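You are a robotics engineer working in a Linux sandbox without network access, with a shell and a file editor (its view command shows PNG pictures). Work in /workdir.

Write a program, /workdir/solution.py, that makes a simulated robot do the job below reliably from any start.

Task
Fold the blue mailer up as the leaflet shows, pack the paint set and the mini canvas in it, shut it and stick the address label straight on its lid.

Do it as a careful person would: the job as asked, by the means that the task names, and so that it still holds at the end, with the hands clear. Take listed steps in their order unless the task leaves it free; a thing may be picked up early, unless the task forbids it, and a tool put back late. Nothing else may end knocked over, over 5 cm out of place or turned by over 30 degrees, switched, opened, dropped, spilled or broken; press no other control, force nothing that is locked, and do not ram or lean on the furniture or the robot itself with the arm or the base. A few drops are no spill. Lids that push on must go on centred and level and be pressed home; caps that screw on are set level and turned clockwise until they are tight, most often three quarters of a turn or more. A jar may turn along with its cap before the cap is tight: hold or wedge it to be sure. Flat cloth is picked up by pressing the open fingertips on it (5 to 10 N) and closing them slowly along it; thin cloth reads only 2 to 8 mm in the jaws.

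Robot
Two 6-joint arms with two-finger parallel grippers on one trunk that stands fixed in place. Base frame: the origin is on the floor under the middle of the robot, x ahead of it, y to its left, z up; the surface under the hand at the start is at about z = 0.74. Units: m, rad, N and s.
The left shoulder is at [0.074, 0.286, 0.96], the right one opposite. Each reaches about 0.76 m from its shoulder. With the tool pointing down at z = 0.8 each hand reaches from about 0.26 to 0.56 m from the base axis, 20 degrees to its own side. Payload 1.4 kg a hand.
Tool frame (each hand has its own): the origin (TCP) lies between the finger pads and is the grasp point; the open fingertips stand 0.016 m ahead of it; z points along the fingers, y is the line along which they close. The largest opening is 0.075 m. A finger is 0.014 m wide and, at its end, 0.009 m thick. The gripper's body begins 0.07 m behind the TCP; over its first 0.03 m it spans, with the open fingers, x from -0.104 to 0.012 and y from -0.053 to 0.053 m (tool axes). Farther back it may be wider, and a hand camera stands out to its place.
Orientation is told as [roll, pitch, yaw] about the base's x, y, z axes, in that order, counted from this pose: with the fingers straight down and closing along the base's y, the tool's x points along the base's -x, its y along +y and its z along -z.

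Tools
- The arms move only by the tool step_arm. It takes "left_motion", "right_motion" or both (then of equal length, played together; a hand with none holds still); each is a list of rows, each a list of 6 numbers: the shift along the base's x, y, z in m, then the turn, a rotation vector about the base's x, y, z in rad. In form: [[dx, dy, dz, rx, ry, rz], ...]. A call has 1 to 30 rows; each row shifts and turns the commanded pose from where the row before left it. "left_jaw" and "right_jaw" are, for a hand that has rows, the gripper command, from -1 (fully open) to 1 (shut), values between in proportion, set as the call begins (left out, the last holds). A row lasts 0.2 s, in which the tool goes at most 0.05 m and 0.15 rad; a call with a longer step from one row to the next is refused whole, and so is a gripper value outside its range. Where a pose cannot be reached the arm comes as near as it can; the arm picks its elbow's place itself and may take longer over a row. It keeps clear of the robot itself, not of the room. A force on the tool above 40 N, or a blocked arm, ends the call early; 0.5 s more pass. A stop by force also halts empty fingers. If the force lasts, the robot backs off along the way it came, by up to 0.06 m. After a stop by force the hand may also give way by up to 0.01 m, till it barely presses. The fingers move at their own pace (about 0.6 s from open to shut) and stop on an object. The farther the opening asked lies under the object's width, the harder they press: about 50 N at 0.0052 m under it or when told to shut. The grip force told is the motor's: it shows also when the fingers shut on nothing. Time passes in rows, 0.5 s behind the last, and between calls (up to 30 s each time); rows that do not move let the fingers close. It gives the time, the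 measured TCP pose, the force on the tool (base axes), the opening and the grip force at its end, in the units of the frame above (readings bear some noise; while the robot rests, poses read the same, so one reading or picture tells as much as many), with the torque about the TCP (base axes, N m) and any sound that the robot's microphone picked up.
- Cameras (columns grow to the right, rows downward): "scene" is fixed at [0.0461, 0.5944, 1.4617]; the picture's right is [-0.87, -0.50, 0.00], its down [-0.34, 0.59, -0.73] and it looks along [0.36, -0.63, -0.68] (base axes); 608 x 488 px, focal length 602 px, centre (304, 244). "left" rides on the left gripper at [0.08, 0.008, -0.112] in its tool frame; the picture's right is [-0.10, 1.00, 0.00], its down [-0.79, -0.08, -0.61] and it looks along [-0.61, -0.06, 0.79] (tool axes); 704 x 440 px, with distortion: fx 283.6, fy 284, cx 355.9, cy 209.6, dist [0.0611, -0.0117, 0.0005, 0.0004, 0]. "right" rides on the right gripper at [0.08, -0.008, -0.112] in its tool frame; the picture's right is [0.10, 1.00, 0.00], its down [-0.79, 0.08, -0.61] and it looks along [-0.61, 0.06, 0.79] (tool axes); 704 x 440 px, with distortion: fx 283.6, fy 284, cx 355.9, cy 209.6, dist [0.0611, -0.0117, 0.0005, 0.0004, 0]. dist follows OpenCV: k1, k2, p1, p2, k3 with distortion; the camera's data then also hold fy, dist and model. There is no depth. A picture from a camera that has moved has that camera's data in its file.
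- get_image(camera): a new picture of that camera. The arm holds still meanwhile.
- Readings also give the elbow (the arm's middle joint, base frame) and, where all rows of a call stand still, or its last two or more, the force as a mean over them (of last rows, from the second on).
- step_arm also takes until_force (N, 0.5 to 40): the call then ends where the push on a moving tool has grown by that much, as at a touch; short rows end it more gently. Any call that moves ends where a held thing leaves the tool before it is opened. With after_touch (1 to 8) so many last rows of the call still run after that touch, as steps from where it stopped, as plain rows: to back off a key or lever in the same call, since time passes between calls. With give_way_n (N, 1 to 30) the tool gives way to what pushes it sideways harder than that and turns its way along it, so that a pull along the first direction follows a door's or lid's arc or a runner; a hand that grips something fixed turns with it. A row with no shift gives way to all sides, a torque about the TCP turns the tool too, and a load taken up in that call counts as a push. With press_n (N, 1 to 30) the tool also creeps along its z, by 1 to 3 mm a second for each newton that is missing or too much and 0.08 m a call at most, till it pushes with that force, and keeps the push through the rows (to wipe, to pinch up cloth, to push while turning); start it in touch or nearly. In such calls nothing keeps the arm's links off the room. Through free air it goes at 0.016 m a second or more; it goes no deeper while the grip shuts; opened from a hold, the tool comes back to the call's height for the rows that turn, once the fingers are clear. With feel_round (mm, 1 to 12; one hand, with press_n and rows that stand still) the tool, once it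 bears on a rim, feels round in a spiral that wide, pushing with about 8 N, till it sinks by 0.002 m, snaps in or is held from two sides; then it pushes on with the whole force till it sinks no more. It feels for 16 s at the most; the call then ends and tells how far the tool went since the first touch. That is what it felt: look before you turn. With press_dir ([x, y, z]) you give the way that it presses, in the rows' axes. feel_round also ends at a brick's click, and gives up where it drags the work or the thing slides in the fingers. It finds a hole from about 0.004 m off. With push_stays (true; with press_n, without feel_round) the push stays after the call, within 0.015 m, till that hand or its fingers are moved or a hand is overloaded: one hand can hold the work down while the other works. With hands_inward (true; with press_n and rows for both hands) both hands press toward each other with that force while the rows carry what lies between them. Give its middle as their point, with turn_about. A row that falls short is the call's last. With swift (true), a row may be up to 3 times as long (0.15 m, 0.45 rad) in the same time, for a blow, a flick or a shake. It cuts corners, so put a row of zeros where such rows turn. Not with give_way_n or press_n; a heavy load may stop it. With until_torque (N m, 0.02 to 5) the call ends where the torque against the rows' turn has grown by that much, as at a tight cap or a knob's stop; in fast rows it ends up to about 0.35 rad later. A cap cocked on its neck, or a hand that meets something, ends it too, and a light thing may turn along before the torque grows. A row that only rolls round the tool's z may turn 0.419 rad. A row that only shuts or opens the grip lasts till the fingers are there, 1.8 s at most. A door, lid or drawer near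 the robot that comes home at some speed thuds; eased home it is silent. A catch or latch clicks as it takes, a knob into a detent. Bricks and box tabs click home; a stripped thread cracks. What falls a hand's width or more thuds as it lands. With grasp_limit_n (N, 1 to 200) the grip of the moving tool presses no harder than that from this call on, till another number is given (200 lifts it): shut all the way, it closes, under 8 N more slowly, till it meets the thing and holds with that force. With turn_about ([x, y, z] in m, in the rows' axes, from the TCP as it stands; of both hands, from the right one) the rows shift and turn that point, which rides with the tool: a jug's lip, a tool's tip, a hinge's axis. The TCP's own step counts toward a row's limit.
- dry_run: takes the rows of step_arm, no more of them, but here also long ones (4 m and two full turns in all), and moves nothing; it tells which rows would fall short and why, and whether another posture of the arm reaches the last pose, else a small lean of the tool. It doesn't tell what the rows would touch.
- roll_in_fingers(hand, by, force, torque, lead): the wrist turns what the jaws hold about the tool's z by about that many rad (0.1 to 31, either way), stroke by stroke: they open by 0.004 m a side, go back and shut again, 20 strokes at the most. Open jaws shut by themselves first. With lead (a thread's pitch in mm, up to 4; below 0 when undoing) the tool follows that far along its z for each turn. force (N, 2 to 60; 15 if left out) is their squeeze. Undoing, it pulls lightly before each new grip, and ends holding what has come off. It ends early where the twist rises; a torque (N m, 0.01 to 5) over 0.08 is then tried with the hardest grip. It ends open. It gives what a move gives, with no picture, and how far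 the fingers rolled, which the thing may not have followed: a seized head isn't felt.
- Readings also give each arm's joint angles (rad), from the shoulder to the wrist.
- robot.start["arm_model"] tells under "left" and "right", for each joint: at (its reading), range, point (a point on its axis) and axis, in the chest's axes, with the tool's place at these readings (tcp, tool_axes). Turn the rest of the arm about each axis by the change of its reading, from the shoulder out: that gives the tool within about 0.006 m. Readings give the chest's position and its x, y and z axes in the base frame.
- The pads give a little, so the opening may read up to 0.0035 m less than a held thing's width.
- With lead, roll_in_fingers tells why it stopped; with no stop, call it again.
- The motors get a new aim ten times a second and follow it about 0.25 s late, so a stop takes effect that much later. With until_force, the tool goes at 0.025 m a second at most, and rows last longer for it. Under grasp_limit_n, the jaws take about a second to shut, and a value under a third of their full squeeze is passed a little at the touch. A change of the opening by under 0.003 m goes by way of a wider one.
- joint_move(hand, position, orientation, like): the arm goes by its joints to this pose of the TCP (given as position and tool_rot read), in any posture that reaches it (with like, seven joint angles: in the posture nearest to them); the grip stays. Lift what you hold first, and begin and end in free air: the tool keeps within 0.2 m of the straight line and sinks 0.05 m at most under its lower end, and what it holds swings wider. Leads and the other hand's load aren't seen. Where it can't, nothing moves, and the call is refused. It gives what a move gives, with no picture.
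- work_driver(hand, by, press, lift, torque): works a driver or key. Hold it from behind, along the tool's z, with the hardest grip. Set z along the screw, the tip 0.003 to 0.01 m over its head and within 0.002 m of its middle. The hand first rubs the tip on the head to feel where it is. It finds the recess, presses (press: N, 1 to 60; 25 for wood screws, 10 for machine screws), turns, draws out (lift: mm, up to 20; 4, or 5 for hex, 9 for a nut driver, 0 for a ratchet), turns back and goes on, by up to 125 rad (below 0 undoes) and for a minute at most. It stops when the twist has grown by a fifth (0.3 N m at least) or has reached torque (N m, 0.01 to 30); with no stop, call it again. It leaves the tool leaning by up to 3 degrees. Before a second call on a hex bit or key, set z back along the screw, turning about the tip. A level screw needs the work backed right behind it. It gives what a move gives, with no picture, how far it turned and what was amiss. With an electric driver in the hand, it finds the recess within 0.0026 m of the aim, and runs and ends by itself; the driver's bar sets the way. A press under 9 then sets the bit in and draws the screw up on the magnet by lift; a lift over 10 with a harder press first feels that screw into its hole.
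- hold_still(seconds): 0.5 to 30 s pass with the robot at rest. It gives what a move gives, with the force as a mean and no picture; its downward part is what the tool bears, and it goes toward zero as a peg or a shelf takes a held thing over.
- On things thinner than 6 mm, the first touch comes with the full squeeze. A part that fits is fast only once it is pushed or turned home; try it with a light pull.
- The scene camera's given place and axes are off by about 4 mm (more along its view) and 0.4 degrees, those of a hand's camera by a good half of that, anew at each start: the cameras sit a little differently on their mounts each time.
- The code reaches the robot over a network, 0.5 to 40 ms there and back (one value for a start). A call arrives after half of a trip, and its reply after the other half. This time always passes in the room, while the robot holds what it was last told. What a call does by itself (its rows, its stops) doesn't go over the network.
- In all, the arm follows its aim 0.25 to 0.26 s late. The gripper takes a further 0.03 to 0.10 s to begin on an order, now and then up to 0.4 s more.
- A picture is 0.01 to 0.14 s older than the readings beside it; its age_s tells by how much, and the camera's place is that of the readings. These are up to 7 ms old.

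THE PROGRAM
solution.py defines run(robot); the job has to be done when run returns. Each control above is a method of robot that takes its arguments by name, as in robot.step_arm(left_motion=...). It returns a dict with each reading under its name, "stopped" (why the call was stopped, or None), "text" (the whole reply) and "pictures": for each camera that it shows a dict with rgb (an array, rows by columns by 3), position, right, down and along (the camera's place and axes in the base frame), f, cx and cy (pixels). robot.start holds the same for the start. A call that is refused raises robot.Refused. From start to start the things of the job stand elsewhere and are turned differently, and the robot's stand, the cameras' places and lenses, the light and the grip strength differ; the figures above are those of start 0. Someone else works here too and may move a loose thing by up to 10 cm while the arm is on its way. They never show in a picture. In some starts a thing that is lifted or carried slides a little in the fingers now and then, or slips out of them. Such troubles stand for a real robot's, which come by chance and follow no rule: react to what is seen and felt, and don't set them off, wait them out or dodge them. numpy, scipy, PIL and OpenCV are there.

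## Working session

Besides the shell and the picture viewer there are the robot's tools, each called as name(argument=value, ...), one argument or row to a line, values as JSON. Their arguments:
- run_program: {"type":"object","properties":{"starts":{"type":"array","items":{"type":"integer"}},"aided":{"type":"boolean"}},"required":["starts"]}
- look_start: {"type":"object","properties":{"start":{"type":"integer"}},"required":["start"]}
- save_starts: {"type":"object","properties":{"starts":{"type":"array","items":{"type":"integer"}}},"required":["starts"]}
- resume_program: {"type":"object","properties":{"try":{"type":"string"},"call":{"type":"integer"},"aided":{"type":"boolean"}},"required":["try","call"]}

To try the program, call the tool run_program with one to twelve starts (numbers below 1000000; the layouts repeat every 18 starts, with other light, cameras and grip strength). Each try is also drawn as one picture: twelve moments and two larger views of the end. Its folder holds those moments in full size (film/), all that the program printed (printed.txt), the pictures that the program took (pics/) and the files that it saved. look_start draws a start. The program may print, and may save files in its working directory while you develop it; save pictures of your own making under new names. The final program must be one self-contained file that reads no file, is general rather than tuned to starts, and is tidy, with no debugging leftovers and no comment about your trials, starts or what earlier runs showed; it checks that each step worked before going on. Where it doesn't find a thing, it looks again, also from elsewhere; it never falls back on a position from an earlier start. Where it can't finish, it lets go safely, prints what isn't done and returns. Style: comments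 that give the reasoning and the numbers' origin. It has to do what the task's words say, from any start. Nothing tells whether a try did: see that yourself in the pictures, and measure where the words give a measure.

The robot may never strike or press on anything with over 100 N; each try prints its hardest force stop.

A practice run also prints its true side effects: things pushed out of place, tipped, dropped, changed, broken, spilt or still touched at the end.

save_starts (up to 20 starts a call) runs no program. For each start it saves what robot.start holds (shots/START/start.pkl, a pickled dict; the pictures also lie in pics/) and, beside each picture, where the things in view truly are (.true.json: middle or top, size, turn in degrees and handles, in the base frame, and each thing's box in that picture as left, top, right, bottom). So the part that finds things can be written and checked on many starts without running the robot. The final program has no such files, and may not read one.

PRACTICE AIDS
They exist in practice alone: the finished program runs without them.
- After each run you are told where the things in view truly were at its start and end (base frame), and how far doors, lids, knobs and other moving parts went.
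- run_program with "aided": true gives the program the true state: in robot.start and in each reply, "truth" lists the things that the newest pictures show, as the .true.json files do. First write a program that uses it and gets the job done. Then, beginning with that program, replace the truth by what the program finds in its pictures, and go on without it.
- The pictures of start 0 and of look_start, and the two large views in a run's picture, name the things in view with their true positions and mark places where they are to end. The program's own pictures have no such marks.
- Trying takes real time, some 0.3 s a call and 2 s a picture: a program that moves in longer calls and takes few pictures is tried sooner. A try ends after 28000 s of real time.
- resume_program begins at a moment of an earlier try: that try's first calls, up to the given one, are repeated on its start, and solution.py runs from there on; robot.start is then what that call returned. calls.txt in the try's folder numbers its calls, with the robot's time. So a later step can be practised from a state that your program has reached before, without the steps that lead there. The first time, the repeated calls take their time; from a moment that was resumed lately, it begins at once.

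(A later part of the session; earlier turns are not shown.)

View /workdir/pics/z.png

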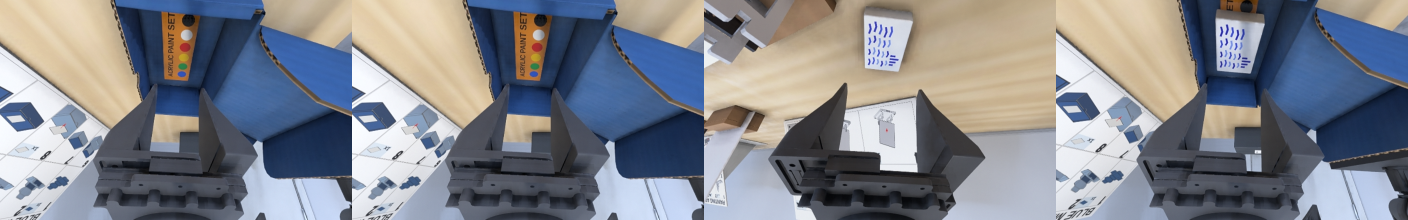

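run_program(
  starts=[225,226,227,228,229,230,231,232,233],
  aided=false,
)

```text
start 225: the program ran to its end; ended at 1252 s after 781 calls; force stops 0; side effects: none; picture: runs/090_start225/film.png
truly, at the start (base frame, m): blue mailer middle [0.514, -0.089, 0.742], turned 33.0 degrees; paint set middle [0.506, -0.414, 0.749], turned -70.0 degrees; blue mailer inside top [0.512, -0.086, 0.743], turned 33.0 degrees; mini canvas middle [0.354, -0.437, 0.748], turned 107.0 degrees; address label middle [0.453, 0.245, 0.815], turned -90.0 degrees; blue mailer left lid wing middle [0.347, -0.013, 0.742], turned to -0.0 degrees (shut 90.0, open 0.0); blue mailer tuck flap middle [0.389, 0.102, 0.742], turned to 0.0 degrees (shut 90.0, open 0.0); blue mailer left inner wall middle [0.361, -0.189, 0.742], turned to -0.0 degrees (shut 90.0, open 0.0); blue mailer lid middle [0.429, 0.041, 0.742], turned to -0.0 degrees (shut 90.0, open 0.0); blue mailer left wall top middle [0.388, -0.172, 0.742], turned to -0.0 degrees (shut 90.0, open 0.0); blue mailer left back ear middle [0.383, -0.083, 0.742], turned to -0.0 degrees (shut 90.0, open 0.0); blue mailer left outer wall middle [0.415, -0.154, 0.742], turned to -0.0 degrees (shut 90.0, open 0.0); blue mailer left front ear middle [0.467, -0.212, 0.742], turned to -0.0 degrees (shut 90.0, open 0.0); blue mailer back wall middle [0.471, -0.023, 0.742], turned to -0.0 degrees (shut 90.0, open 0.0); blue mailer right lid wing middle [0.512, 0.095, 0.742], turned to -0.0 degrees (shut 90.0, open 0.0); label feeder middle [0.501, 0.245, 0.777], turned -90.0 degrees
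truly, at the end (base frame, m): blue mailer middle [0.395, -0.106, 0.741], turned -134.0 degrees; address label middle [0.384, -0.115, 0.801], turned -134.0 degrees; easel cheek middle [0.431, -0.558, 0.827], turned -90.0 degrees; easel cheek middle [0.431, -0.6, 0.827], turned -90.0 degrees; blue mailer right wall top middle [0.335, -0.167, 0.801], turned to 84.3 degrees (shut 90.0, open 0.0); blue mailer right outer wall middle [0.333, -0.169, 0.771], turned to 89.5 degrees (shut 90.0, open 0.0); blue mailer right lid wing middle [0.345, -0.162, 0.778], turned to 95.9 degrees (shut 90.0, open 0.0); easel parts holder middle [0.43, -0.6, 0.749], turned -90.0 degrees; cross bar middle [0.43, -0.642, 0.764], turned 0.0 degrees; label feeder middle [0.501, 0.245, 0.777], turned -90.0 degrees; blue mailer lid middle [0.397, -0.108, 0.8], turned to 92.1 degrees (shut 90.0, open 0.0); blue mailer back wall middle [0.43, -0.141, 0.771], turned to 88.9 degrees (shut 90.0, open 0.0); blue mailer tuck flap middle [0.362, -0.075, 0.773], turned to 87.4 degrees (shut 90.0, open 0.0); blue mailer front wall middle [0.36, -0.072, 0.771], turned to 91.3 degrees (shut 90.0, open 0.0)
truly, parts that move: blue mailer left lid wing turns from 90 (shut) to 0 (open) degrees: -0 at the start, -0 to 162.2 on the way, 89.1 at the end; blue mailer tuck flap turns from 90 (shut) to 0 (open) degrees: 0 at the start, 0 to 129.7 on the way, 87.4 at the end; blue mailer left inner wall turns from 90 (shut) to 0 (open) degrees: -0 at the start, -0.3 to 106.9 on the way, 96.3 at the end; blue mailer lid turns from 90 (shut) to 0 (open) degrees: -0 at the start, -100.2 to 96.7 on the way, 92.1 at the end; blue mailer left wall top turns from 90 (shut) to 0 (open) degrees: -0 at the start, -0.1 to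 105.1 on the way, 82.9 at the end; blue mailer left back ear turns from 90 (shut) to 0 (open) degrees: -0 at the start, -78.8 to 146.6 on the way, 89.4 at the end; blue mailer left outer wall turns from 90 (shut) to 0 (open) degrees: -0 at the start, -0.7 to 90.4 on the way, 89.6 at the end; blue mailer left front ear turns from 90 (shut) to 0 (open) degrees: -0 at the start, -67.8 to 143.4 on the way, 89.4 at the end
The mailer is folded, packed, shut and labelled.

start 226: the program ran to its end; ended at 1239 s after 760 calls; force stops 0; side effects: none; picture: runs/090_start226/film.png
truly, at the start (base frame, m): blue mailer middle [0.41, -0.138, 0.742], turned -11.0 degrees; paint set middle [0.496, -0.4, 0.749], turned 36.0 degrees; blue mailer inside top [0.411, -0.134, 0.743], turned -11.0 degrees; mini canvas middle [0.255, -0.41, 0.748], turned 147.0 degrees; address label middle [0.353, 0.245, 0.815], turned -90.0 degrees; blue mailer left back ear middle [0.32, -0.042, 0.742], turned to -0.0 degrees (shut 90.0, open 0.0); blue mailer left lid wing middle [0.343, 0.033, 0.742], turned to -0.0 degrees (shut 90.0, open 0.0); blue mailer left wall top middle [0.262, -0.109, 0.742], turned to -0.0 degrees (shut 90.0, open 0.0); blue mailer left inner wall middle [0.23, -0.103, 0.742], turned to -0.0 degrees (shut 90.0, open 0.0); blue mailer left outer wall middle [0.294, -0.116, 0.742], turned to -0.0 degrees (shut 90.0, open 0.0); blue mailer back wall middle [0.425, -0.061, 0.742], turned to -0.0 degrees (shut 90.0, open 0.0); blue mailer lid middle [0.44, 0.014, 0.742], turned to -0.0 degrees (shut 90.0, open 0.0); blue mailer left front ear middle [0.291, -0.193, 0.742], turned to -0.0 degrees (shut 90.0, open 0.0); blue mailer tuck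 flap middle [0.454, 0.086, 0.742], turned to 0.0 degrees (shut 90.0, open 0.0); easel cheek middle [0.331, -0.558, 0.827], turned -90.0 degrees; blue mailer front wall middle [0.395, -0.215, 0.742], turned to -0.0 degrees (shut 90.0, open 0.0)
truly, at the end (base frame, m): address label middle [0.39, -0.125, 0.8], turned -121.0 degrees; easel cheek middle [0.331, -0.558, 0.827], turned -90.0 degrees; easel cheek middle [0.331, -0.6, 0.827], turned -90.0 degrees; blue mailer left wall top middle [0.341, -0.222, 0.801], turned to 84.1 degrees (shut 90.0, open 0.0); blue mailer left outer wall middle [0.339, -0.225, 0.771], turned to 89.5 degrees (shut 90.0, open 0.0); easel parts holder middle [0.33, -0.6, 0.749], turned -90.0 degrees; blue mailer left lid wing middle [0.344, -0.213, 0.777], turned to 93.7 degrees (shut 90.0, open 0.0); label feeder middle [0.401, 0.245, 0.777], turned -90.0 degrees; cross bar middle [0.33, -0.642, 0.764], turned 0.0 degrees; blue mailer lid middle [0.385, -0.149, 0.798], turned to 91.8 degrees (shut 90.0, open 0.0); blue mailer front wall middle [0.428, -0.175, 0.771], turned to 89.1 degrees (shut 90.0, open 0.0); blue mailer back wall middle [0.344, -0.124, 0.771], turned to 91.0 degrees (shut 90.0, open 0.0); blue mailer right wall top middle [0.43, -0.076, 0.801], turned to 84.4 degrees (shut 90.0, open 0.0); easel foot middle [0.325, -0.785, 0.752], turned -90.0 degrees; blue mailer right inner wall middle [0.428, -0.08, 0.772], turned to 94.9 degrees (shut 90.0, open 0.0); blue mailer right outer wall middle [0.432, -0.074, 0.771], turned to 89.5 degrees (shut 90.0, open 0.0)
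truly, parts that move: blue mailer left back ear turns from 90 (shut) to 0 (open) degrees: -0 at the start, -77.5 to 144.7 on the way, 89.4 at the end; blue mailer left lid wing turns from 90 (shut) to 0 (open) degrees: -0 at the start, -0 to 162.7 on the way, 93.7 at the end; blue mailer left wall top turns from 90 (shut) to 0 (open) degrees: -0 at the start, -0 to 110.5 on the way, 84.1 at the end; blue mailer left inner wall turns from 90 (shut) to 0 (open) degrees: -0 at the start, -0.5 to 110.7 on the way, 95.2 at the end; blue mailer left outer wall turns from 90 (shut) to 0 (open) degrees: -0 at the start, -0.4 to 90 on the way, 89.5 at the end; blue mailer back wall turns from 90 (shut) to 0 (open) degrees: -0 at the start, -0.2 to 162.2 on the way, 91 at the end; blue mailer lid turns from 90 (shut) to 0 (open) degrees: -0 at the start, -100.4 to 92 on the way, 91.8 at the end; blue mailer left front ear turns from 90 (shut) to 0 (open) degrees: -0 at the start, -78 to 146.5 on the way, 89.4 at the end
The mailer is folded, packed, shut and labelled.

start 227: the program ran to its end; ended at 1460 s after 884 calls; force stops 2, the hardest at 40 N; side effects: none; picture: runs/090_start227/film.png
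truly, at the start (base frame, m): blue mailer middle [0.225, -0.173, 0.741], turned -91.0 degrees; paint set middle [0.339, -0.382, 0.749], turned -135.0 degrees; blue mailer inside top [0.229, -0.174, 0.743], turned -91.0 degrees; mini canvas middle [0.452, -0.282, 0.75], turned 59.0 degrees; address label middle [0.352, 0.23, 0.815], turned -88.0 degrees; blue mailer left back ear middle [0.303, -0.068, 0.741], turned to 0.0 degrees (shut 90.0, open 0.0); blue mailer left wall top middle [0.227, -0.023, 0.741], turned to -0.0 degrees (shut 90.0, open 0.0); blue mailer right inner wall middle [0.223, -0.356, 0.741], turned to -0.0 degrees (shut 90.0, open 0.0); blue mailer right wall top middle [0.223, -0.324, 0.741], turned to -0.0 degrees (shut 90.0, open 0.0); blue mailer left outer wall middle [0.226, -0.055, 0.741], turned to -0.0 degrees (shut 90.0, open 0.0); blue mailer left inner wall middle [0.227, 0.009, 0.741], turned to -0.0 degrees (shut 90.0, open 0.0); blue mailer right outer wall middle [0.224, -0.291, 0.741], turned to 0.0 degrees (shut 90.0, open 0.0); blue mailer right back ear middle [0.301, -0.281, 0.741], turned to 0.0 degrees (shut 90.0, open 0.0); blue mailer left lid wing middle [0.381, -0.077, 0.741], turned to 0.0 degrees (shut 90.0, open 0.0); blue mailer left front ear middle [0.149, -0.066, 0.741], turned to -0.0 degrees (shut 90.0, open 0.0); blue mailer right front ear middle [0.147, -0.279, 0.741], turned to 0.0 degrees (shut 90.0, open 0.0)
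truly, at the end (base frame, m): address label middle [0.374, -0.096, 0.8], turned -147.0 degrees; easel cheek middle [0.281, -0.558, 0.827], turned -90.0 degrees; easel cheek middle [0.281, -0.6, 0.827], turned -90.0 degrees; easel parts holder middle [0.28, -0.6, 0.749], turned -90.0 degrees; cross bar middle [0.28, -0.642, 0.764], turned 0.0 degrees; label feeder middle [0.4, 0.232, 0.777], turned -88.0 degrees; blue mailer right wall top middle [0.314, -0.132, 0.801], turned to 83.4 degrees (shut 90.0, open 0.0); blue mailer right outer wall middle [0.311, -0.134, 0.771], turned to 89.6 degrees (shut 90.0, open 0.0); blue mailer right lid wing middle [0.323, -0.129, 0.777], turned to 93.7 degrees (shut 90.0, open 0.0); blue mailer back wall middle [0.412, -0.127, 0.771], turned to 90.2 degrees (shut 90.0, open 0.0); blue mailer lid middle [0.386, -0.087, 0.798], turned to 92.6 degrees (shut 90.0, open 0.0); easel foot middle [0.275, -0.785, 0.752], turned -90.0 degrees; blue mailer front wall middle [0.358, -0.044, 0.771], turned to 89.2 degrees (shut 90.0, open 0.0)
truly, parts that move: blue mailer left back ear turns from 90 (shut) to 0 (open) degrees: 0 at the start, -78.8 to 145.5 on the way, 89.4 at the end; blue mailer left wall top turns from 90 (shut) to 0 (open) degrees: -0 at the start, -0.2 to 102.6 on the way, 86 at the end; blue mailer right inner wall turns from 90 (shut) to 0 (open) degrees: -0 at the start, -0 to 109.2 on the way, 95.9 at the end; blue mailer right wall top turns from 90 (shut) to 0 (open) degrees: -0 at the start, -0 to 109.5 on the way, 83.4 at the end; blue mailer left outer wall turns from 90 (shut) to 0 (open) degrees: -0 at the start, -0.3 to 90.4 on the way, 89.5 at the end; blue mailer left inner wall turns from 90 (shut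) to 0 (open) degrees: -0 at the start, -0.5 to 107.5 on the way, 93.3 at the end; blue mailer right outer wall turns from 90 (shut) to 0 (open) degrees: 0 at the start, -0.2 to 90.3 on the way, 89.6 at the end; blue mailer right back ear turns from 90 (shut) to 0 (open) degrees: 0 at the start, -78.8 to 146.3 on the way, 89.4 at the end
The mailer is folded, packed, shut and labelled.

start 228: the program ran to its end; ended at 1385 s after 848 calls; force stops 3, the hardest at 40 N; side effects: none; picture: runs/090_start228/film.png
truly, at the start (base frame, m): blue mailer middle [0.473, -0.049, 0.742], turned 106.0 degrees; paint set middle [0.436, -0.34, 0.749], turned 56.0 degrees; blue mailer inside top [0.469, -0.05, 0.743], turned 106.0 degrees; mini canvas middle [0.66, -0.36, 0.748], turned -158.0 degrees; address label middle [0.543, 0.231, 0.815], turned -91.0 degrees; blue mailer left lid wing middle [0.351, -0.186, 0.742], turned to 0.0 degrees (shut 90.0, open 0.0); blue mailer right lid wing middle [0.296, 0.003, 0.742], turned to -0.0 degrees (shut 90.0, open 0.0); blue mailer left back ear middle [0.428, -0.172, 0.742], turned to 0.0 degrees (shut 90.0, open 0.0); blue mailer right back ear middle [0.37, 0.032, 0.742], turned to -0.0 degrees (shut 90.0, open 0.0); blue mailer lid middle [0.323, -0.092, 0.742], turned to -0.1 degrees (shut 90.0, open 0.0); blue mailer tuck flap middle [0.253, -0.112, 0.741], turned to -0.0 degrees (shut 90.0, open 0.0); blue mailer back wall middle [0.397, -0.071, 0.742], turned to -0.1 degrees (shut 90.0, open 0.0); blue mailer right inner wall middle [0.423, 0.127, 0.742], turned to -0.0 degrees (shut 90.0, open 0.0); blue mailer right wall top middle [0.431, 0.096, 0.742], turned to -0.0 degrees (shut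 90.0, open 0.0); blue mailer right outer wall middle [0.44, 0.064, 0.742], turned to 0.0 degrees (shut 90.0, open 0.0); blue mailer left outer wall middle [0.505, -0.162, 0.742], turned to -0.0 degrees (shut 90.0, open 0.0)
truly, at the end (base frame, m): blue mailer middle [0.35, -0.011, 0.741], turned 48.0 degrees; address label middle [0.364, 0.001, 0.8], turned -131.0 degrees; easel cheek middle [0.431, -0.558, 0.827], turned -90.0 degrees; easel cheek middle [0.431, -0.6, 0.827], turned -90.0 degrees; easel parts holder middle [0.43, -0.6, 0.749], turned -90.0 degrees; cross bar middle [0.43, -0.642, 0.764], turned 0.0 degrees; blue mailer left wall top middle [0.293, -0.075, 0.801], turned to 82.2 degrees (shut 90.0, open 0.0); blue mailer left outer wall middle [0.291, -0.078, 0.771], turned to 89.6 degrees (shut 90.0, open 0.0); blue mailer left inner wall middle [0.295, -0.072, 0.773], turned to 97.1 degrees (shut 90.0, open 0.0); blue mailer left lid wing middle [0.295, -0.066, 0.777], turned to 89.1 degrees (shut 90.0, open 0.0); blue mailer left back ear middle [0.272, -0.056, 0.77], turned to 89.4 degrees (shut 90.0, open 0.0); blue mailer right back ear middle [0.385, 0.071, 0.77], turned to 89.4 degrees (shut 90.0, open 0.0); blue mailer right wall top middle [0.406, 0.052, 0.801], turned to 89.5 degrees (shut 90.0, open 0.0); label feeder middle [0.591, 0.23, 0.777], turned -91.0 degrees; blue mailer right lid wing middle [0.396, 0.047, 0.777], turned to 95.6 degrees (shut 90.0, open 0.0); blue mailer front wall middle [0.387, -0.044, 0.771], turned to 89.1 degrees (shut 90.0, open 0.0)
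truly, parts that move: blue mailer left lid wing turns from 90 (shut) to 0 (open) degrees: 0 at the start, 0 to 159.8 on the way, 89.1 at the end; blue mailer right lid wing turns from 90 (shut) to 0 (open) degrees: -0 at the start, -0 to 162.1 on the way, 95.6 at the end; blue mailer left back ear turns from 90 (shut) to 0 (open) degrees: 0 at the start, -78.7 to 146.2 on the way, 89.4 at the end; blue mailer right back ear turns from 90 (shut) to 0 (open) degrees: -0 at the start, -78.7 to 146.4 on the way, 89.4 at the end; blue mailer lid turns from 90 (shut) to 0 (open) degrees: -0.1 at the start, -103.7 to 94 on the way, 94 at the end; blue mailer tuck flap turns from 90 (shut) to 0 (open) degrees: -0 at the start, -0 to 126.1 on the way, 85.2 at the end; blue mailer back wall turns from 90 (shut) to 0 (open) degrees: -0.1 at the start, -0.3 to 162.5 on the way, 88.7 at the end; blue mailer right inner wall turns from 90 (shut) to 0 (open) degrees: -0 at the start, -0.4 to 94.7 on the way, 89.8 at the end
The mailer is folded, packed, shut and labelled.

start 229: the program ran to its end; ended at 1254 s after 810 calls; force stops 3, the hardest at 40 N; side effects: none; picture: runs/090_start229/film.png
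truly, at the start (base frame, m): blue mailer middle [0.44, 0.053, 0.742], turned -135.0 degrees; paint set middle [0.34, -0.204, 0.749], turned -138.0 degrees; blue mailer inside top [0.442, 0.05, 0.743], turned -135.0 degrees; mini canvas middle [0.392, -0.323, 0.748], turned -79.0 degrees; address label middle [0.313, 0.354, 0.815], turned -83.0 degrees; blue mailer front wall middle [0.384, 0.108, 0.742], turned to -0.0 degrees (shut 90.0, open 0.0); blue mailer right front ear middle [0.31, 0.032, 0.742], turned to -0.0 degrees (shut 90.0, open 0.0); blue mailer right outer wall middle [0.356, -0.031, 0.742], turned to -0.0 degrees (shut 90.0, open 0.0); blue mailer left front ear middle [0.46, 0.182, 0.742], turned to -0.0 degrees (shut 90.0, open 0.0); blue mailer right wall top middle [0.333, -0.054, 0.742], turned to -0.0 degrees (shut 90.0, open 0.0); blue mailer right inner wall middle [0.31, -0.077, 0.742], turned to -0.0 degrees (shut 90.0, open 0.0); label feeder middle [0.361, 0.36, 0.777], turned -83.0 degrees; blue mailer left outer wall middle [0.523, 0.136, 0.742], turned to -0.0 degrees (shut 90.0, open 0.0); blue mailer right back ear middle [0.419, -0.077, 0.742], turned to -0.0 degrees (shut 90.0, open 0.0); blue mailer back wall middle [0.495, -0.003, 0.742], turned to -0.0 degrees (shut 90.0, open 0.0); blue mailer left wall top middle [0.546, 0.16, 0.742], turned to -0.0 degrees (shut 90.0, open 0.0)
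truly, at the end (base frame, m): address label middle [0.401, -0.042, 0.801], turned -118.0 degrees; easel cheek middle [0.381, -0.458, 0.827], turned -90.0 degrees; easel cheek middle [0.381, -0.5, 0.827], turned -90.0 degrees; label feeder middle [0.361, 0.36, 0.777], turned -83.0 degrees; easel parts holder middle [0.38, -0.5, 0.749], turned -90.0 degrees; cross bar middle [0.38, -0.542, 0.764], turned 0.0 degrees; blue mailer left wall top middle [0.362, -0.141, 0.801], turned to 82.5 degrees (shut 90.0, open 0.0); blue mailer left outer wall middle [0.361, -0.144, 0.771], turned to 89.6 degrees (shut 90.0, open 0.0); blue mailer left lid wing middle [0.364, -0.133, 0.777], turned to 89.3 degrees (shut 90.0, open 0.0); easel foot middle [0.375, -0.685, 0.752], turned -90.0 degrees; blue mailer lid middle [0.402, -0.066, 0.798], turned to 92.0 degrees (shut 90.0, open 0.0); blue mailer front wall middle [0.446, -0.089, 0.771], turned to 89.1 degrees (shut 90.0, open 0.0); blue mailer back wall middle [0.36, -0.043, 0.771], turned to 90.8 degrees (shut 90.0, open 0.0)
truly, parts that move: blue mailer front wall turns from 90 (shut) to 0 (open) degrees: -0 at the start, -0 to 157.8 on the way, 89.1 at the end; blue mailer right front ear turns from 90 (shut) to 0 (open) degrees: -0 at the start, -68.2 to 141 on the way, 89.4 at the end; blue mailer right outer wall turns from 90 (shut) to 0 (open) degrees: -0 at the start, -0.8 to 90.4 on the way, 89.6 at the end; blue mailer left front ear turns from 90 (shut) to 0 (open) degrees: -0 at the start, -68.2 to 145.5 on the way, 89.4 at the end; blue mailer right wall top turns from 90 (shut) to 0 (open) degrees: -0 at the start, -0 to 103.7 on the way, 80.6 at the end; blue mailer right inner wall turns from 90 (shut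) to 0 (open) degrees: -0 at the start, -0.3 to 110.9 on the way, 98.6 at the end; blue mailer left outer wall turns from 90 (shut) to 0 (open) degrees: -0 at the start, -0.3 to 90 on the way, 89.6 at the end; blue mailer right back ear turns from 90 (shut) to 0 (open) degrees: -0 at the start, -77.6 to 146.2 on the way, 89.4 at the end
The mailer is folded, packed, shut and labelled.

start 230: the program ran to its end; ended at 612 s after 463 calls; force stops 2, the hardest at 40 N; side effects: none; picture: runs/090_start230/film.png
truly, at the start (base frame, m): blue mailer middle [0.22, -0.174, 0.741], turned -87.0 degrees; paint set middle [0.475, -0.437, 0.749], turned -171.0 degrees; blue mailer inside top [0.224, -0.174, 0.743], turned -87.0 degrees; mini canvas middle [0.24, -0.451, 0.748], turned 67.0 degrees; address label middle [0.404, 0.236, 0.815], turned -128.0 degrees; easel cheek middle [0.281, -0.558, 0.827], turned -90.0 degrees; easel cheek middle [0.281, -0.6, 0.827], turned -90.0 degrees; blue mailer left back ear middle [0.292, -0.065, 0.741], turned to 0.0 degrees (shut 90.0, open 0.0); blue mailer left outer wall middle [0.214, -0.057, 0.741], turned to -0.0 degrees (shut 90.0, open 0.0); blue mailer left wall top middle [0.213, -0.024, 0.741], turned to -0.0 degrees (shut 90.0, open 0.0); blue mailer left inner wall middle [0.211, 0.008, 0.741], turned to -0.0 degrees (shut 90.0, open 0.0); blue mailer right inner wall middle [0.229, -0.357, 0.741], turned to -0.0 degrees (shut 90.0, open 0.0); blue mailer left lid wing middle [0.37, -0.069, 0.741], turned to 0.0 degrees (shut 90.0, open 0.0); easel parts holder middle [0.28, -0.6, 0.749], turned -90.0 degrees; blue mailer right wall top middle [0.227, -0.325, 0.741], turned to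 -0.0 degrees (shut 90.0, open 0.0); blue mailer back wall middle [0.299, -0.171, 0.741], turned to -0.0 degrees (shut 90.0, open 0.0)
truly, at the end (base frame, m): blue mailer middle [0.318, -0.209, 0.742], turned -45.0 degrees; paint set middle [0.427, -0.512, 0.749], turned -171.0 degrees; blue mailer inside top [0.321, -0.206, 0.743], turned -45.0 degrees; mini canvas middle [0.339, -0.46, 0.748], turned 63.0 degrees; address label middle [0.404, 0.236, 0.815], turned -128.0 degrees; easel cheek middle [0.281, -0.558, 0.827], turned -90.0 degrees; blue mailer right front ear middle [0.346, -0.323, 0.77], turned to -39.4 degrees (shut 90.0, open 0.0); easel cheek middle [0.281, -0.6, 0.827], turned -90.0 degrees; blue mailer front wall middle [0.285, -0.241, 0.771], turned to 94.3 degrees (shut 90.0, open 0.0); blue mailer right inner wall middle [0.427, -0.319, 0.776], turned to 30.5 degrees (shut 90.0, open 0.0); easel parts holder middle [0.28, -0.6, 0.749], turned -90.0 degrees; blue mailer right outer wall middle [0.401, -0.293, 0.742], turned to 0.1 degrees (shut 90.0, open 0.0); blue mailer right wall top middle [0.423, -0.315, 0.744], turned to 52.7 degrees (shut 90.0, open 0.0); cross bar middle [0.28, -0.642, 0.764], turned 0.0 degrees; blue mailer left front ear middle [0.204, -0.179, 0.77], turned to -39.4 degrees (shut 90.0, open 0.0); label feeder middle [0.442, 0.207, 0.777], turned -128.0 degrees
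truly, parts that move: blue mailer left back ear turns from 90 (shut) to 0 (open) degrees: 0 at the start, 0 to 1.1 on the way, 1.1 at the end; blue mailer left outer wall turns from 90 (shut) to 0 (open) degrees: -0 at the start, -0.2 to 1 on the way, 0.7 at the end; blue mailer left wall top turns from 90 (shut) to 0 (open) degrees: -0 at the start, -0 to 108.9 on the way, 53.4 at the end; blue mailer left inner wall turns from 90 (shut) to 0 (open) degrees: -0 at the start, -0.3 to 73.6 on the way, 35 at the end; blue mailer right inner wall turns from 90 (shut) to 0 (open) degrees: -0 at the start, -0.2 to 78.2 on the way, 30.5 at the end; blue mailer left lid wing turns from 90 (shut) to 0 (open) degrees: 0 at the start, 0 to 160.4 on the way, 89.7 at the end; blue mailer right wall top turns from 90 (shut) to 0 (open) degrees: -0 at the start, -0.1 to 105.3 on the way, 52.7 at the end; blue mailer back wall turns from 90 (shut) to 0 (open) degrees: -0 at the start, -0.1 to 1.6 on the way, -0 at the end
Stopped because there is no room to turn a front ear in. Not done: turn a front ear in, fold the back wall, turn a back ear in, roll a side wall over, bend the tuck flap, pack the paint set, pack the canvas, shut the lid, stick the label on, press the label down.

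start 231: the program ran to its end; ended at 1514 s after 935 calls; force stops 4, the hardest at 52 N; side effects: none; picture: runs/090_start231/film.png
truly, at the start (base frame, m): blue mailer middle [0.393, 0.045, 0.742], turned 68.0 degrees; paint set middle [0.235, -0.211, 0.749], turned 154.0 degrees; blue mailer inside top [0.39, 0.047, 0.743], turned 68.0 degrees; mini canvas middle [0.36, -0.314, 0.748], turned -110.0 degrees; address label middle [0.283, 0.324, 0.815], turned -66.0 degrees; blue mailer left inner wall middle [0.326, -0.125, 0.742], turned to -0.0 degrees (shut 90.0, open 0.0); blue mailer left wall top middle [0.338, -0.095, 0.742], turned to -0.0 degrees (shut 90.0, open 0.0); blue mailer left outer wall middle [0.35, -0.064, 0.742], turned to -0.0 degrees (shut 90.0, open 0.0); blue mailer left front ear middle [0.426, -0.082, 0.742], turned to -0.0 degrees (shut 90.0, open 0.0); blue mailer left back ear middle [0.283, -0.025, 0.742], turned to -0.0 degrees (shut 90.0, open 0.0); blue mailer lid middle [0.249, 0.103, 0.742], turned to -0.0 degrees (shut 90.0, open 0.0); blue mailer back wall middle [0.32, 0.074, 0.742], turned to -0.0 degrees (shut 90.0, open 0.0); blue mailer left lid wing middle [0.213, 0.011, 0.742], turned to -0.0 degrees (shut 90.0, open 0.0); blue mailer tuck flap middle [0.181, 0.129, 0.742], turned to 0.0 degrees (shut 90.0, open 0.0); blue mailer right lid wing middle [0.285, 0.194, 0.742], turned to -0.0 degrees (shut 90.0, open 0.0); blue mailer front wall middle [0.466, 0.017, 0.742], turned to -0.0 degrees (shut 90.0, open 0.0)
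truly, at the end (base frame, m): blue mailer middle [0.353, 0.006, 0.741], turned 45.0 degrees; address label middle [0.371, 0.013, 0.801], turned -136.0 degrees; easel cheek middle [0.281, -0.458, 0.827], turned -90.0 degrees; easel cheek middle [0.281, -0.5, 0.827], turned -90.0 degrees; label feeder middle [0.328, 0.343, 0.777], turned -66.0 degrees; easel parts holder middle [0.28, -0.5, 0.749], turned -90.0 degrees; cross bar middle [0.28, -0.542, 0.764], turned 0.0 degrees; easel foot middle [0.275, -0.685, 0.752], turned -90.0 degrees; blue mailer left wall top middle [0.293, -0.054, 0.801], turned to 82.9 degrees (shut 90.0, open 0.0); blue mailer right wall top middle [0.413, 0.067, 0.801], turned to 82.7 degrees (shut 90.0, open 0.0); blue mailer left outer wall middle [0.291, -0.057, 0.771], turned to 89.6 degrees (shut 90.0, open 0.0); blue mailer left lid wing middle [0.297, -0.047, 0.778], turned to 89.0 degrees (shut 90.0, open 0.0); blue mailer back wall middle [0.318, 0.041, 0.771], turned to 90.7 degrees (shut 90.0, open 0.0); blue mailer right outer wall middle [0.415, 0.069, 0.771], turned to 89.6 degrees (shut 90.0, open 0.0); blue mailer right inner wall middle [0.41, 0.064, 0.773], turned to 96.6 degrees (shut 90.0, open 0.0)
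truly, parts that move: blue mailer left inner wall turns from 90 (shut) to 0 (open) degrees: -0 at the start, -0.7 to 111 on the way, 96.3 at the end; blue mailer left wall top turns from 90 (shut) to 0 (open) degrees: -0 at the start, -0.2 to 108 on the way, 82.9 at the end; blue mailer left outer wall turns from 90 (shut) to 0 (open) degrees: -0 at the start, -0.3 to 90.4 on the way, 89.6 at the end; blue mailer left front ear turns from 90 (shut) to 0 (open) degrees: -0 at the start, -58.3 to 145.6 on the way, 89.4 at the end; blue mailer left back ear turns from 90 (shut) to 0 (open) degrees: -0 at the start, -77.2 to 147.1 on the way, 89.4 at the end; blue mailer lid turns from 90 (shut) to 0 (open) degrees: -0 at the start, -101.2 to 92.7 on the way, 91 at the end; blue mailer back wall turns from 90 (shut) to 0 (open) degrees: -0 at the start, -1.1 to 162.1 on the way, 90.7 at the end; blue mailer left lid wing turns from 90 (shut) to 0 (open) degrees: -0 at the start, -0 to 160.6 on the way, 89 at the end
The mailer is folded, packed, shut and labelled.

start 232: the program ran to its end; ended at 1259 s after 784 calls; force stops 1, the hardest at 40 N; side effects: none; picture: runs/090_start232/film.png
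truly, at the start (base frame, m): blue mailer middle [0.376, 0.03, 0.742], turned -41.0 degrees; paint set middle [0.457, -0.311, 0.749], turned 2.0 degrees; blue mailer inside top [0.379, 0.033, 0.743], turned -41.0 degrees; mini canvas middle [0.296, -0.157, 0.748], turned -93.0 degrees; address label middle [0.376, 0.307, 0.815], turned -63.0 degrees; blue mailer left outer wall middle [0.287, 0.107, 0.742], turned to -0.1 degrees (shut 90.0, open 0.0); blue mailer left back ear middle [0.346, 0.158, 0.742], turned to 0.0 degrees (shut 90.0, open 0.0); blue mailer left wall top middle [0.262, 0.129, 0.742], turned to -0.0 degrees (shut 90.0, open 0.0); blue mailer left inner wall middle [0.238, 0.15, 0.742], turned to -0.0 degrees (shut 90.0, open 0.0); blue mailer left front ear middle [0.246, 0.041, 0.742], turned to -0.0 degrees (shut 90.0, open 0.0); blue mailer right front ear middle [0.406, -0.098, 0.742], turned to -0.0 degrees (shut 90.0, open 0.0); blue mailer front wall middle [0.325, -0.029, 0.742], turned to -0.0 degrees (shut 90.0, open 0.0); blue mailer back wall middle [0.428, 0.09, 0.742], turned to -0.1 degrees (shut 90.0, open 0.0); blue mailer left lid wing middle [0.404, 0.212, 0.742], turned to -0.0 degrees (shut 90.0, open 0.0); blue mailer lid middle [0.478, 0.148, 0.742], turned to -0.0 degrees (shut 90.0, open 0.0); blue mailer right outer wall middle [0.466, -0.047, 0.742], turned to -0.0 degrees (shut 90.0, open 0.0)
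truly, at the end (base frame, m): blue mailer middle [0.391, -0.012, 0.741], turned 66.0 degrees; address label middle [0.396, 0.01, 0.8], turned -112.0 degrees; easel cheek middle [0.381, -0.458, 0.827], turned -90.0 degrees; easel cheek middle [0.381, -0.5, 0.827], turned -90.0 degrees; easel parts holder middle [0.38, -0.5, 0.749], turned -90.0 degrees; cross bar middle [0.38, -0.542, 0.764], turned 0.0 degrees; easel foot middle [0.375, -0.685, 0.752], turned -90.0 degrees; blue mailer left wall top middle [0.356, -0.09, 0.801], turned to 85.4 degrees (shut 90.0, open 0.0); blue mailer left outer wall middle [0.355, -0.093, 0.771], turned to 89.5 degrees (shut 90.0, open 0.0); blue mailer left inner wall middle [0.358, -0.087, 0.772], turned to 93.9 degrees (shut 90.0, open 0.0)
truly, parts that move: blue mailer left outer wall turns from 90 (shut) to 0 (open) degrees: -0.1 at the start, -0.2 to 90 on the way, 89.5 at the end; blue mailer left back ear turns from 90 (shut) to 0 (open) degrees: 0 at the start, -78.7 to 146.7 on the way, 89.4 at the end; blue mailer left wall top turns from 90 (shut) to 0 (open) degrees: -0 at the start, -0.1 to 103.8 on the way, 85.4 at the end; blue mailer left inner wall turns from 90 (shut) to 0 (open) degrees: -0 at the start, -0.1 to 110.6 on the way, 93.9 at the end; blue mailer left front ear turns from 90 (shut) to 0 (open) degrees: -0 at the start, -72.7 to 146.1 on the way, 89.4 at the end; blue mailer right front ear turns from 90 (shut) to 0 (open) degrees: -0 at the start, -72.7 to 138 on the way, 89.4 at the end; blue mailer front wall turns from 90 (shut) to 0 (open) degrees: -0 at the start, -0 to 159 on the way, 89.1 at the end; blue mailer back wall turns from 90 (shut) to 0 (open) degrees: -0.1 at the start, -0.4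 to 162.5 on the way, 91.2 at the end
The mailer is folded, packed, shut and labelled.

start 233: the program ran to its end; ended at 1385 s after 867 calls; force stops 3, the hardest at 40 N; side effects: none; picture: runs/090_start233/film.png
truly, at the start (base frame, m): blue mailer middle [0.281, -0.039, 0.741], turned -74.0 degrees; paint set middle [0.353, -0.39, 0.749], turned 86.0 degrees; blue mailer inside top [0.284, -0.038, 0.743], turned -74.0 degrees; mini canvas middle [0.249, -0.421, 0.748], turned -129.0 degrees; address label middle [0.276, 0.237, 0.815], turned -84.0 degrees; blue mailer left outer wall middle [0.248, 0.074, 0.741], turned to -0.0 degrees (shut 90.0, open 0.0); blue mailer left back ear middle [0.325, 0.084, 0.741], turned to 0.0 degrees (shut 90.0, open 0.0); blue mailer right inner wall middle [0.332, -0.215, 0.741], turned to -0.0 degrees (shut 90.0, open 0.0); blue mailer left wall top middle [0.238, 0.106, 0.741], turned to -0.0 degrees (shut 90.0, open 0.0); blue mailer back wall middle [0.356, -0.017, 0.741], turned to -0.0 degrees (shut 90.0, open 0.0); blue mailer right wall top middle [0.323, -0.184, 0.741], turned to -0.0 degrees (shut 90.0, open 0.0); blue mailer left front ear middle [0.177, 0.041, 0.741], turned to -0.0 degrees (shut 90.0, open 0.0); blue mailer left inner wall middle [0.23, 0.136, 0.741], turned to -0.0 degrees (shut 90.0, open 0.0); blue mailer front wall middle [0.205, -0.061, 0.741], turned to 0.0 degrees (shut 90.0, open 0.0); blue mailer right outer wall middle [0.314, -0.153, 0.741], turned to -0.0 degrees (shut 90.0, open 0.0); blue mailer right front ear middle [0.236, -0.163, 0.741], turned to -0.0 degrees (shut 90.0, open 0.0)
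truly, at the end (base frame, m): blue mailer middle [0.401, -0.021, 0.741], turned -129.0 degrees; address label middle [0.392, -0.045, 0.8], turned -130.0 degrees; easel cheek middle [0.281, -0.558, 0.827], turned -90.0 degrees; easel cheek middle [0.281, -0.6, 0.827], turned -90.0 degrees; label feeder middle [0.324, 0.242, 0.777], turned -84.0 degrees; easel parts holder middle [0.28, -0.6, 0.749], turned -90.0 degrees; cross bar middle [0.28, -0.642, 0.764], turned 0.0 degrees; blue mailer right wall top middle [0.347, -0.087, 0.801], turned to 80.2 degrees (shut 90.0, open 0.0); blue mailer right outer wall middle [0.345, -0.09, 0.771], turned to 89.6 degrees (shut 90.0, open 0.0); blue mailer right lid wing middle [0.355, -0.08, 0.777], turned to 95.0 degrees (shut 90.0, open 0.0); blue mailer right front ear middle [0.323, -0.067, 0.772], turned to 89.4 degrees (shut 90.0, open 0.0); easel foot middle [0.275, -0.785, 0.752], turned -90.0 degrees; blue mailer left front ear middle [0.431, 0.065, 0.772], turned to 89.4 degrees (shut 90.0, open 0.0)
truly, parts that move: blue mailer left outer wall turns from 90 (shut) to 0 (open) degrees: -0 at the start, -0.5 to 90.4 on the way, 89.6 at the end; blue mailer left back ear turns from 90 (shut) to 0 (open) degrees: 0 at the start, -78.8 to 146.6 on the way, 89.4 at the end; blue mailer right inner wall turns from 90 (shut) to 0 (open) degrees: -0 at the start, -0.4 to 111.1 on the way, 99 at the end; blue mailer left wall top turns from 90 (shut) to 0 (open) degrees: -0 at the start, -0.1 to 99.5 on the way, 83.4 at the end; blue mailer back wall turns from 90 (shut) to 0 (open) degrees: -0 at the start, -0.1 to 163 on the way, 91.3 at the end; blue mailer right wall top turns from 90 (shut) to 0 (open) degrees: -0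 at the start, -0 to 99.6 on the way, 80.2 at the end; blue mailer left front ear turns from 90 (shut) to 0 (open) degrees: -0 at the start, -34.4 to 145.6 on the way, 89.4 at the end; blue mailer left inner wall turns from 90 (shut) to 0 (open) degrees: -0 at the start, -0.8 to 109.2 on the way, 95.8 at the end
The mailer is folded, packed, shut and labelled.
```

```bash
cd /workdir && cp solution.py old/final_090.py && cp -r src old/src_090 && python3 ends.py 090
```

```text
(no output)
```

View /workdir/pics/z.png

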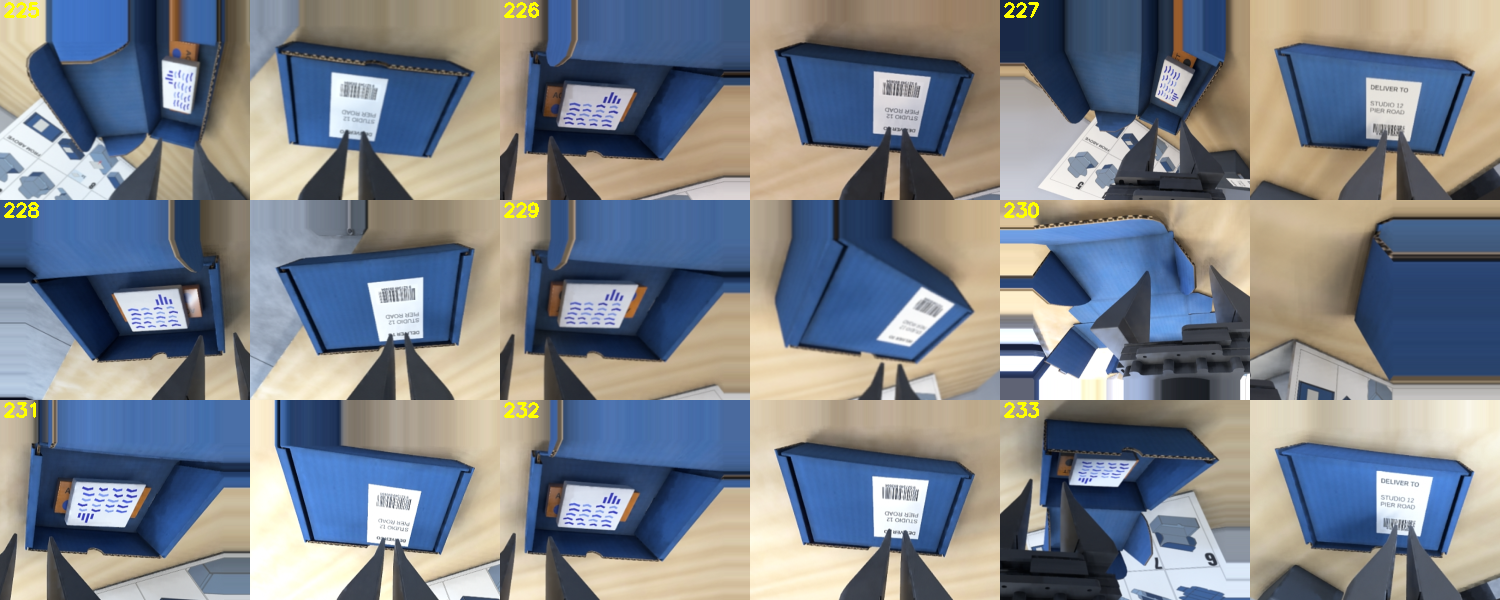

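View /workdir/runs/090_start230/film.png

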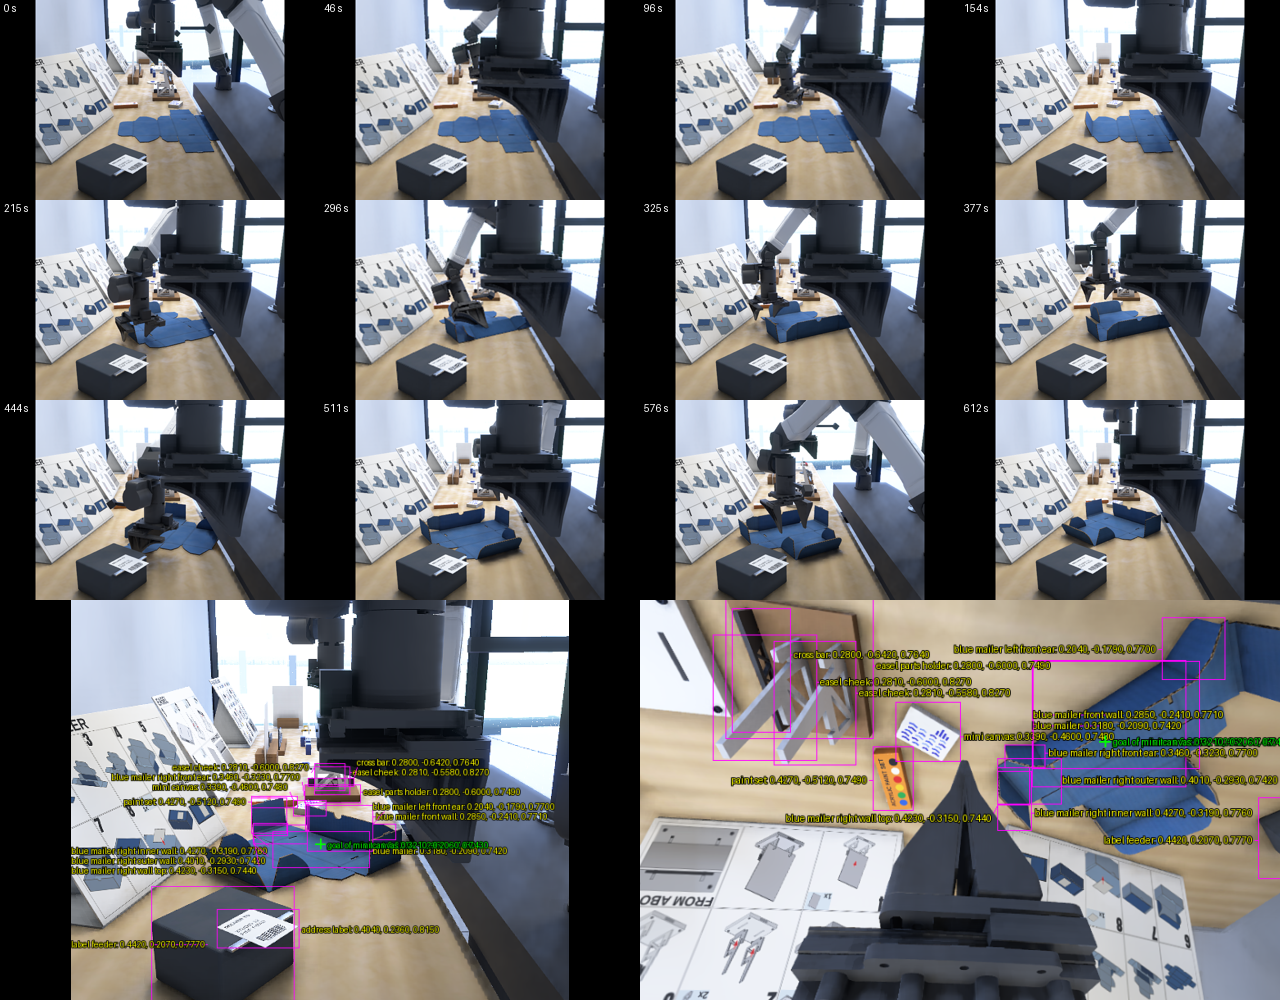

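```bash
cd /workdir && ./b e55 && echo built; cat l f
```

```text
built
#!/bin/bash
# l RUN : tidy log
sed 's/np.float64//g; s/\(\.[0-9][0-9][0-9]\)[0-9]\{5,\}/\1/g; s/  */ /g; s/the force on the tool passed its limit//; s/(the readings are from after.*//; s/The microphone[^:]*://g' runs/$1/out.txt
#!/bin/bash
# f PATTERN [NNN]: filtered log
./o $2 | grep -E "^## |Trouble:|Error|$1" | sed 's/ \[-*0\.[0-9]*, -*0\.[0-9]*\] -*[0-9]*\.0//; s/the force on the tool passed its limit//; s/runs\///' | cut -c1-${W:-140}
```

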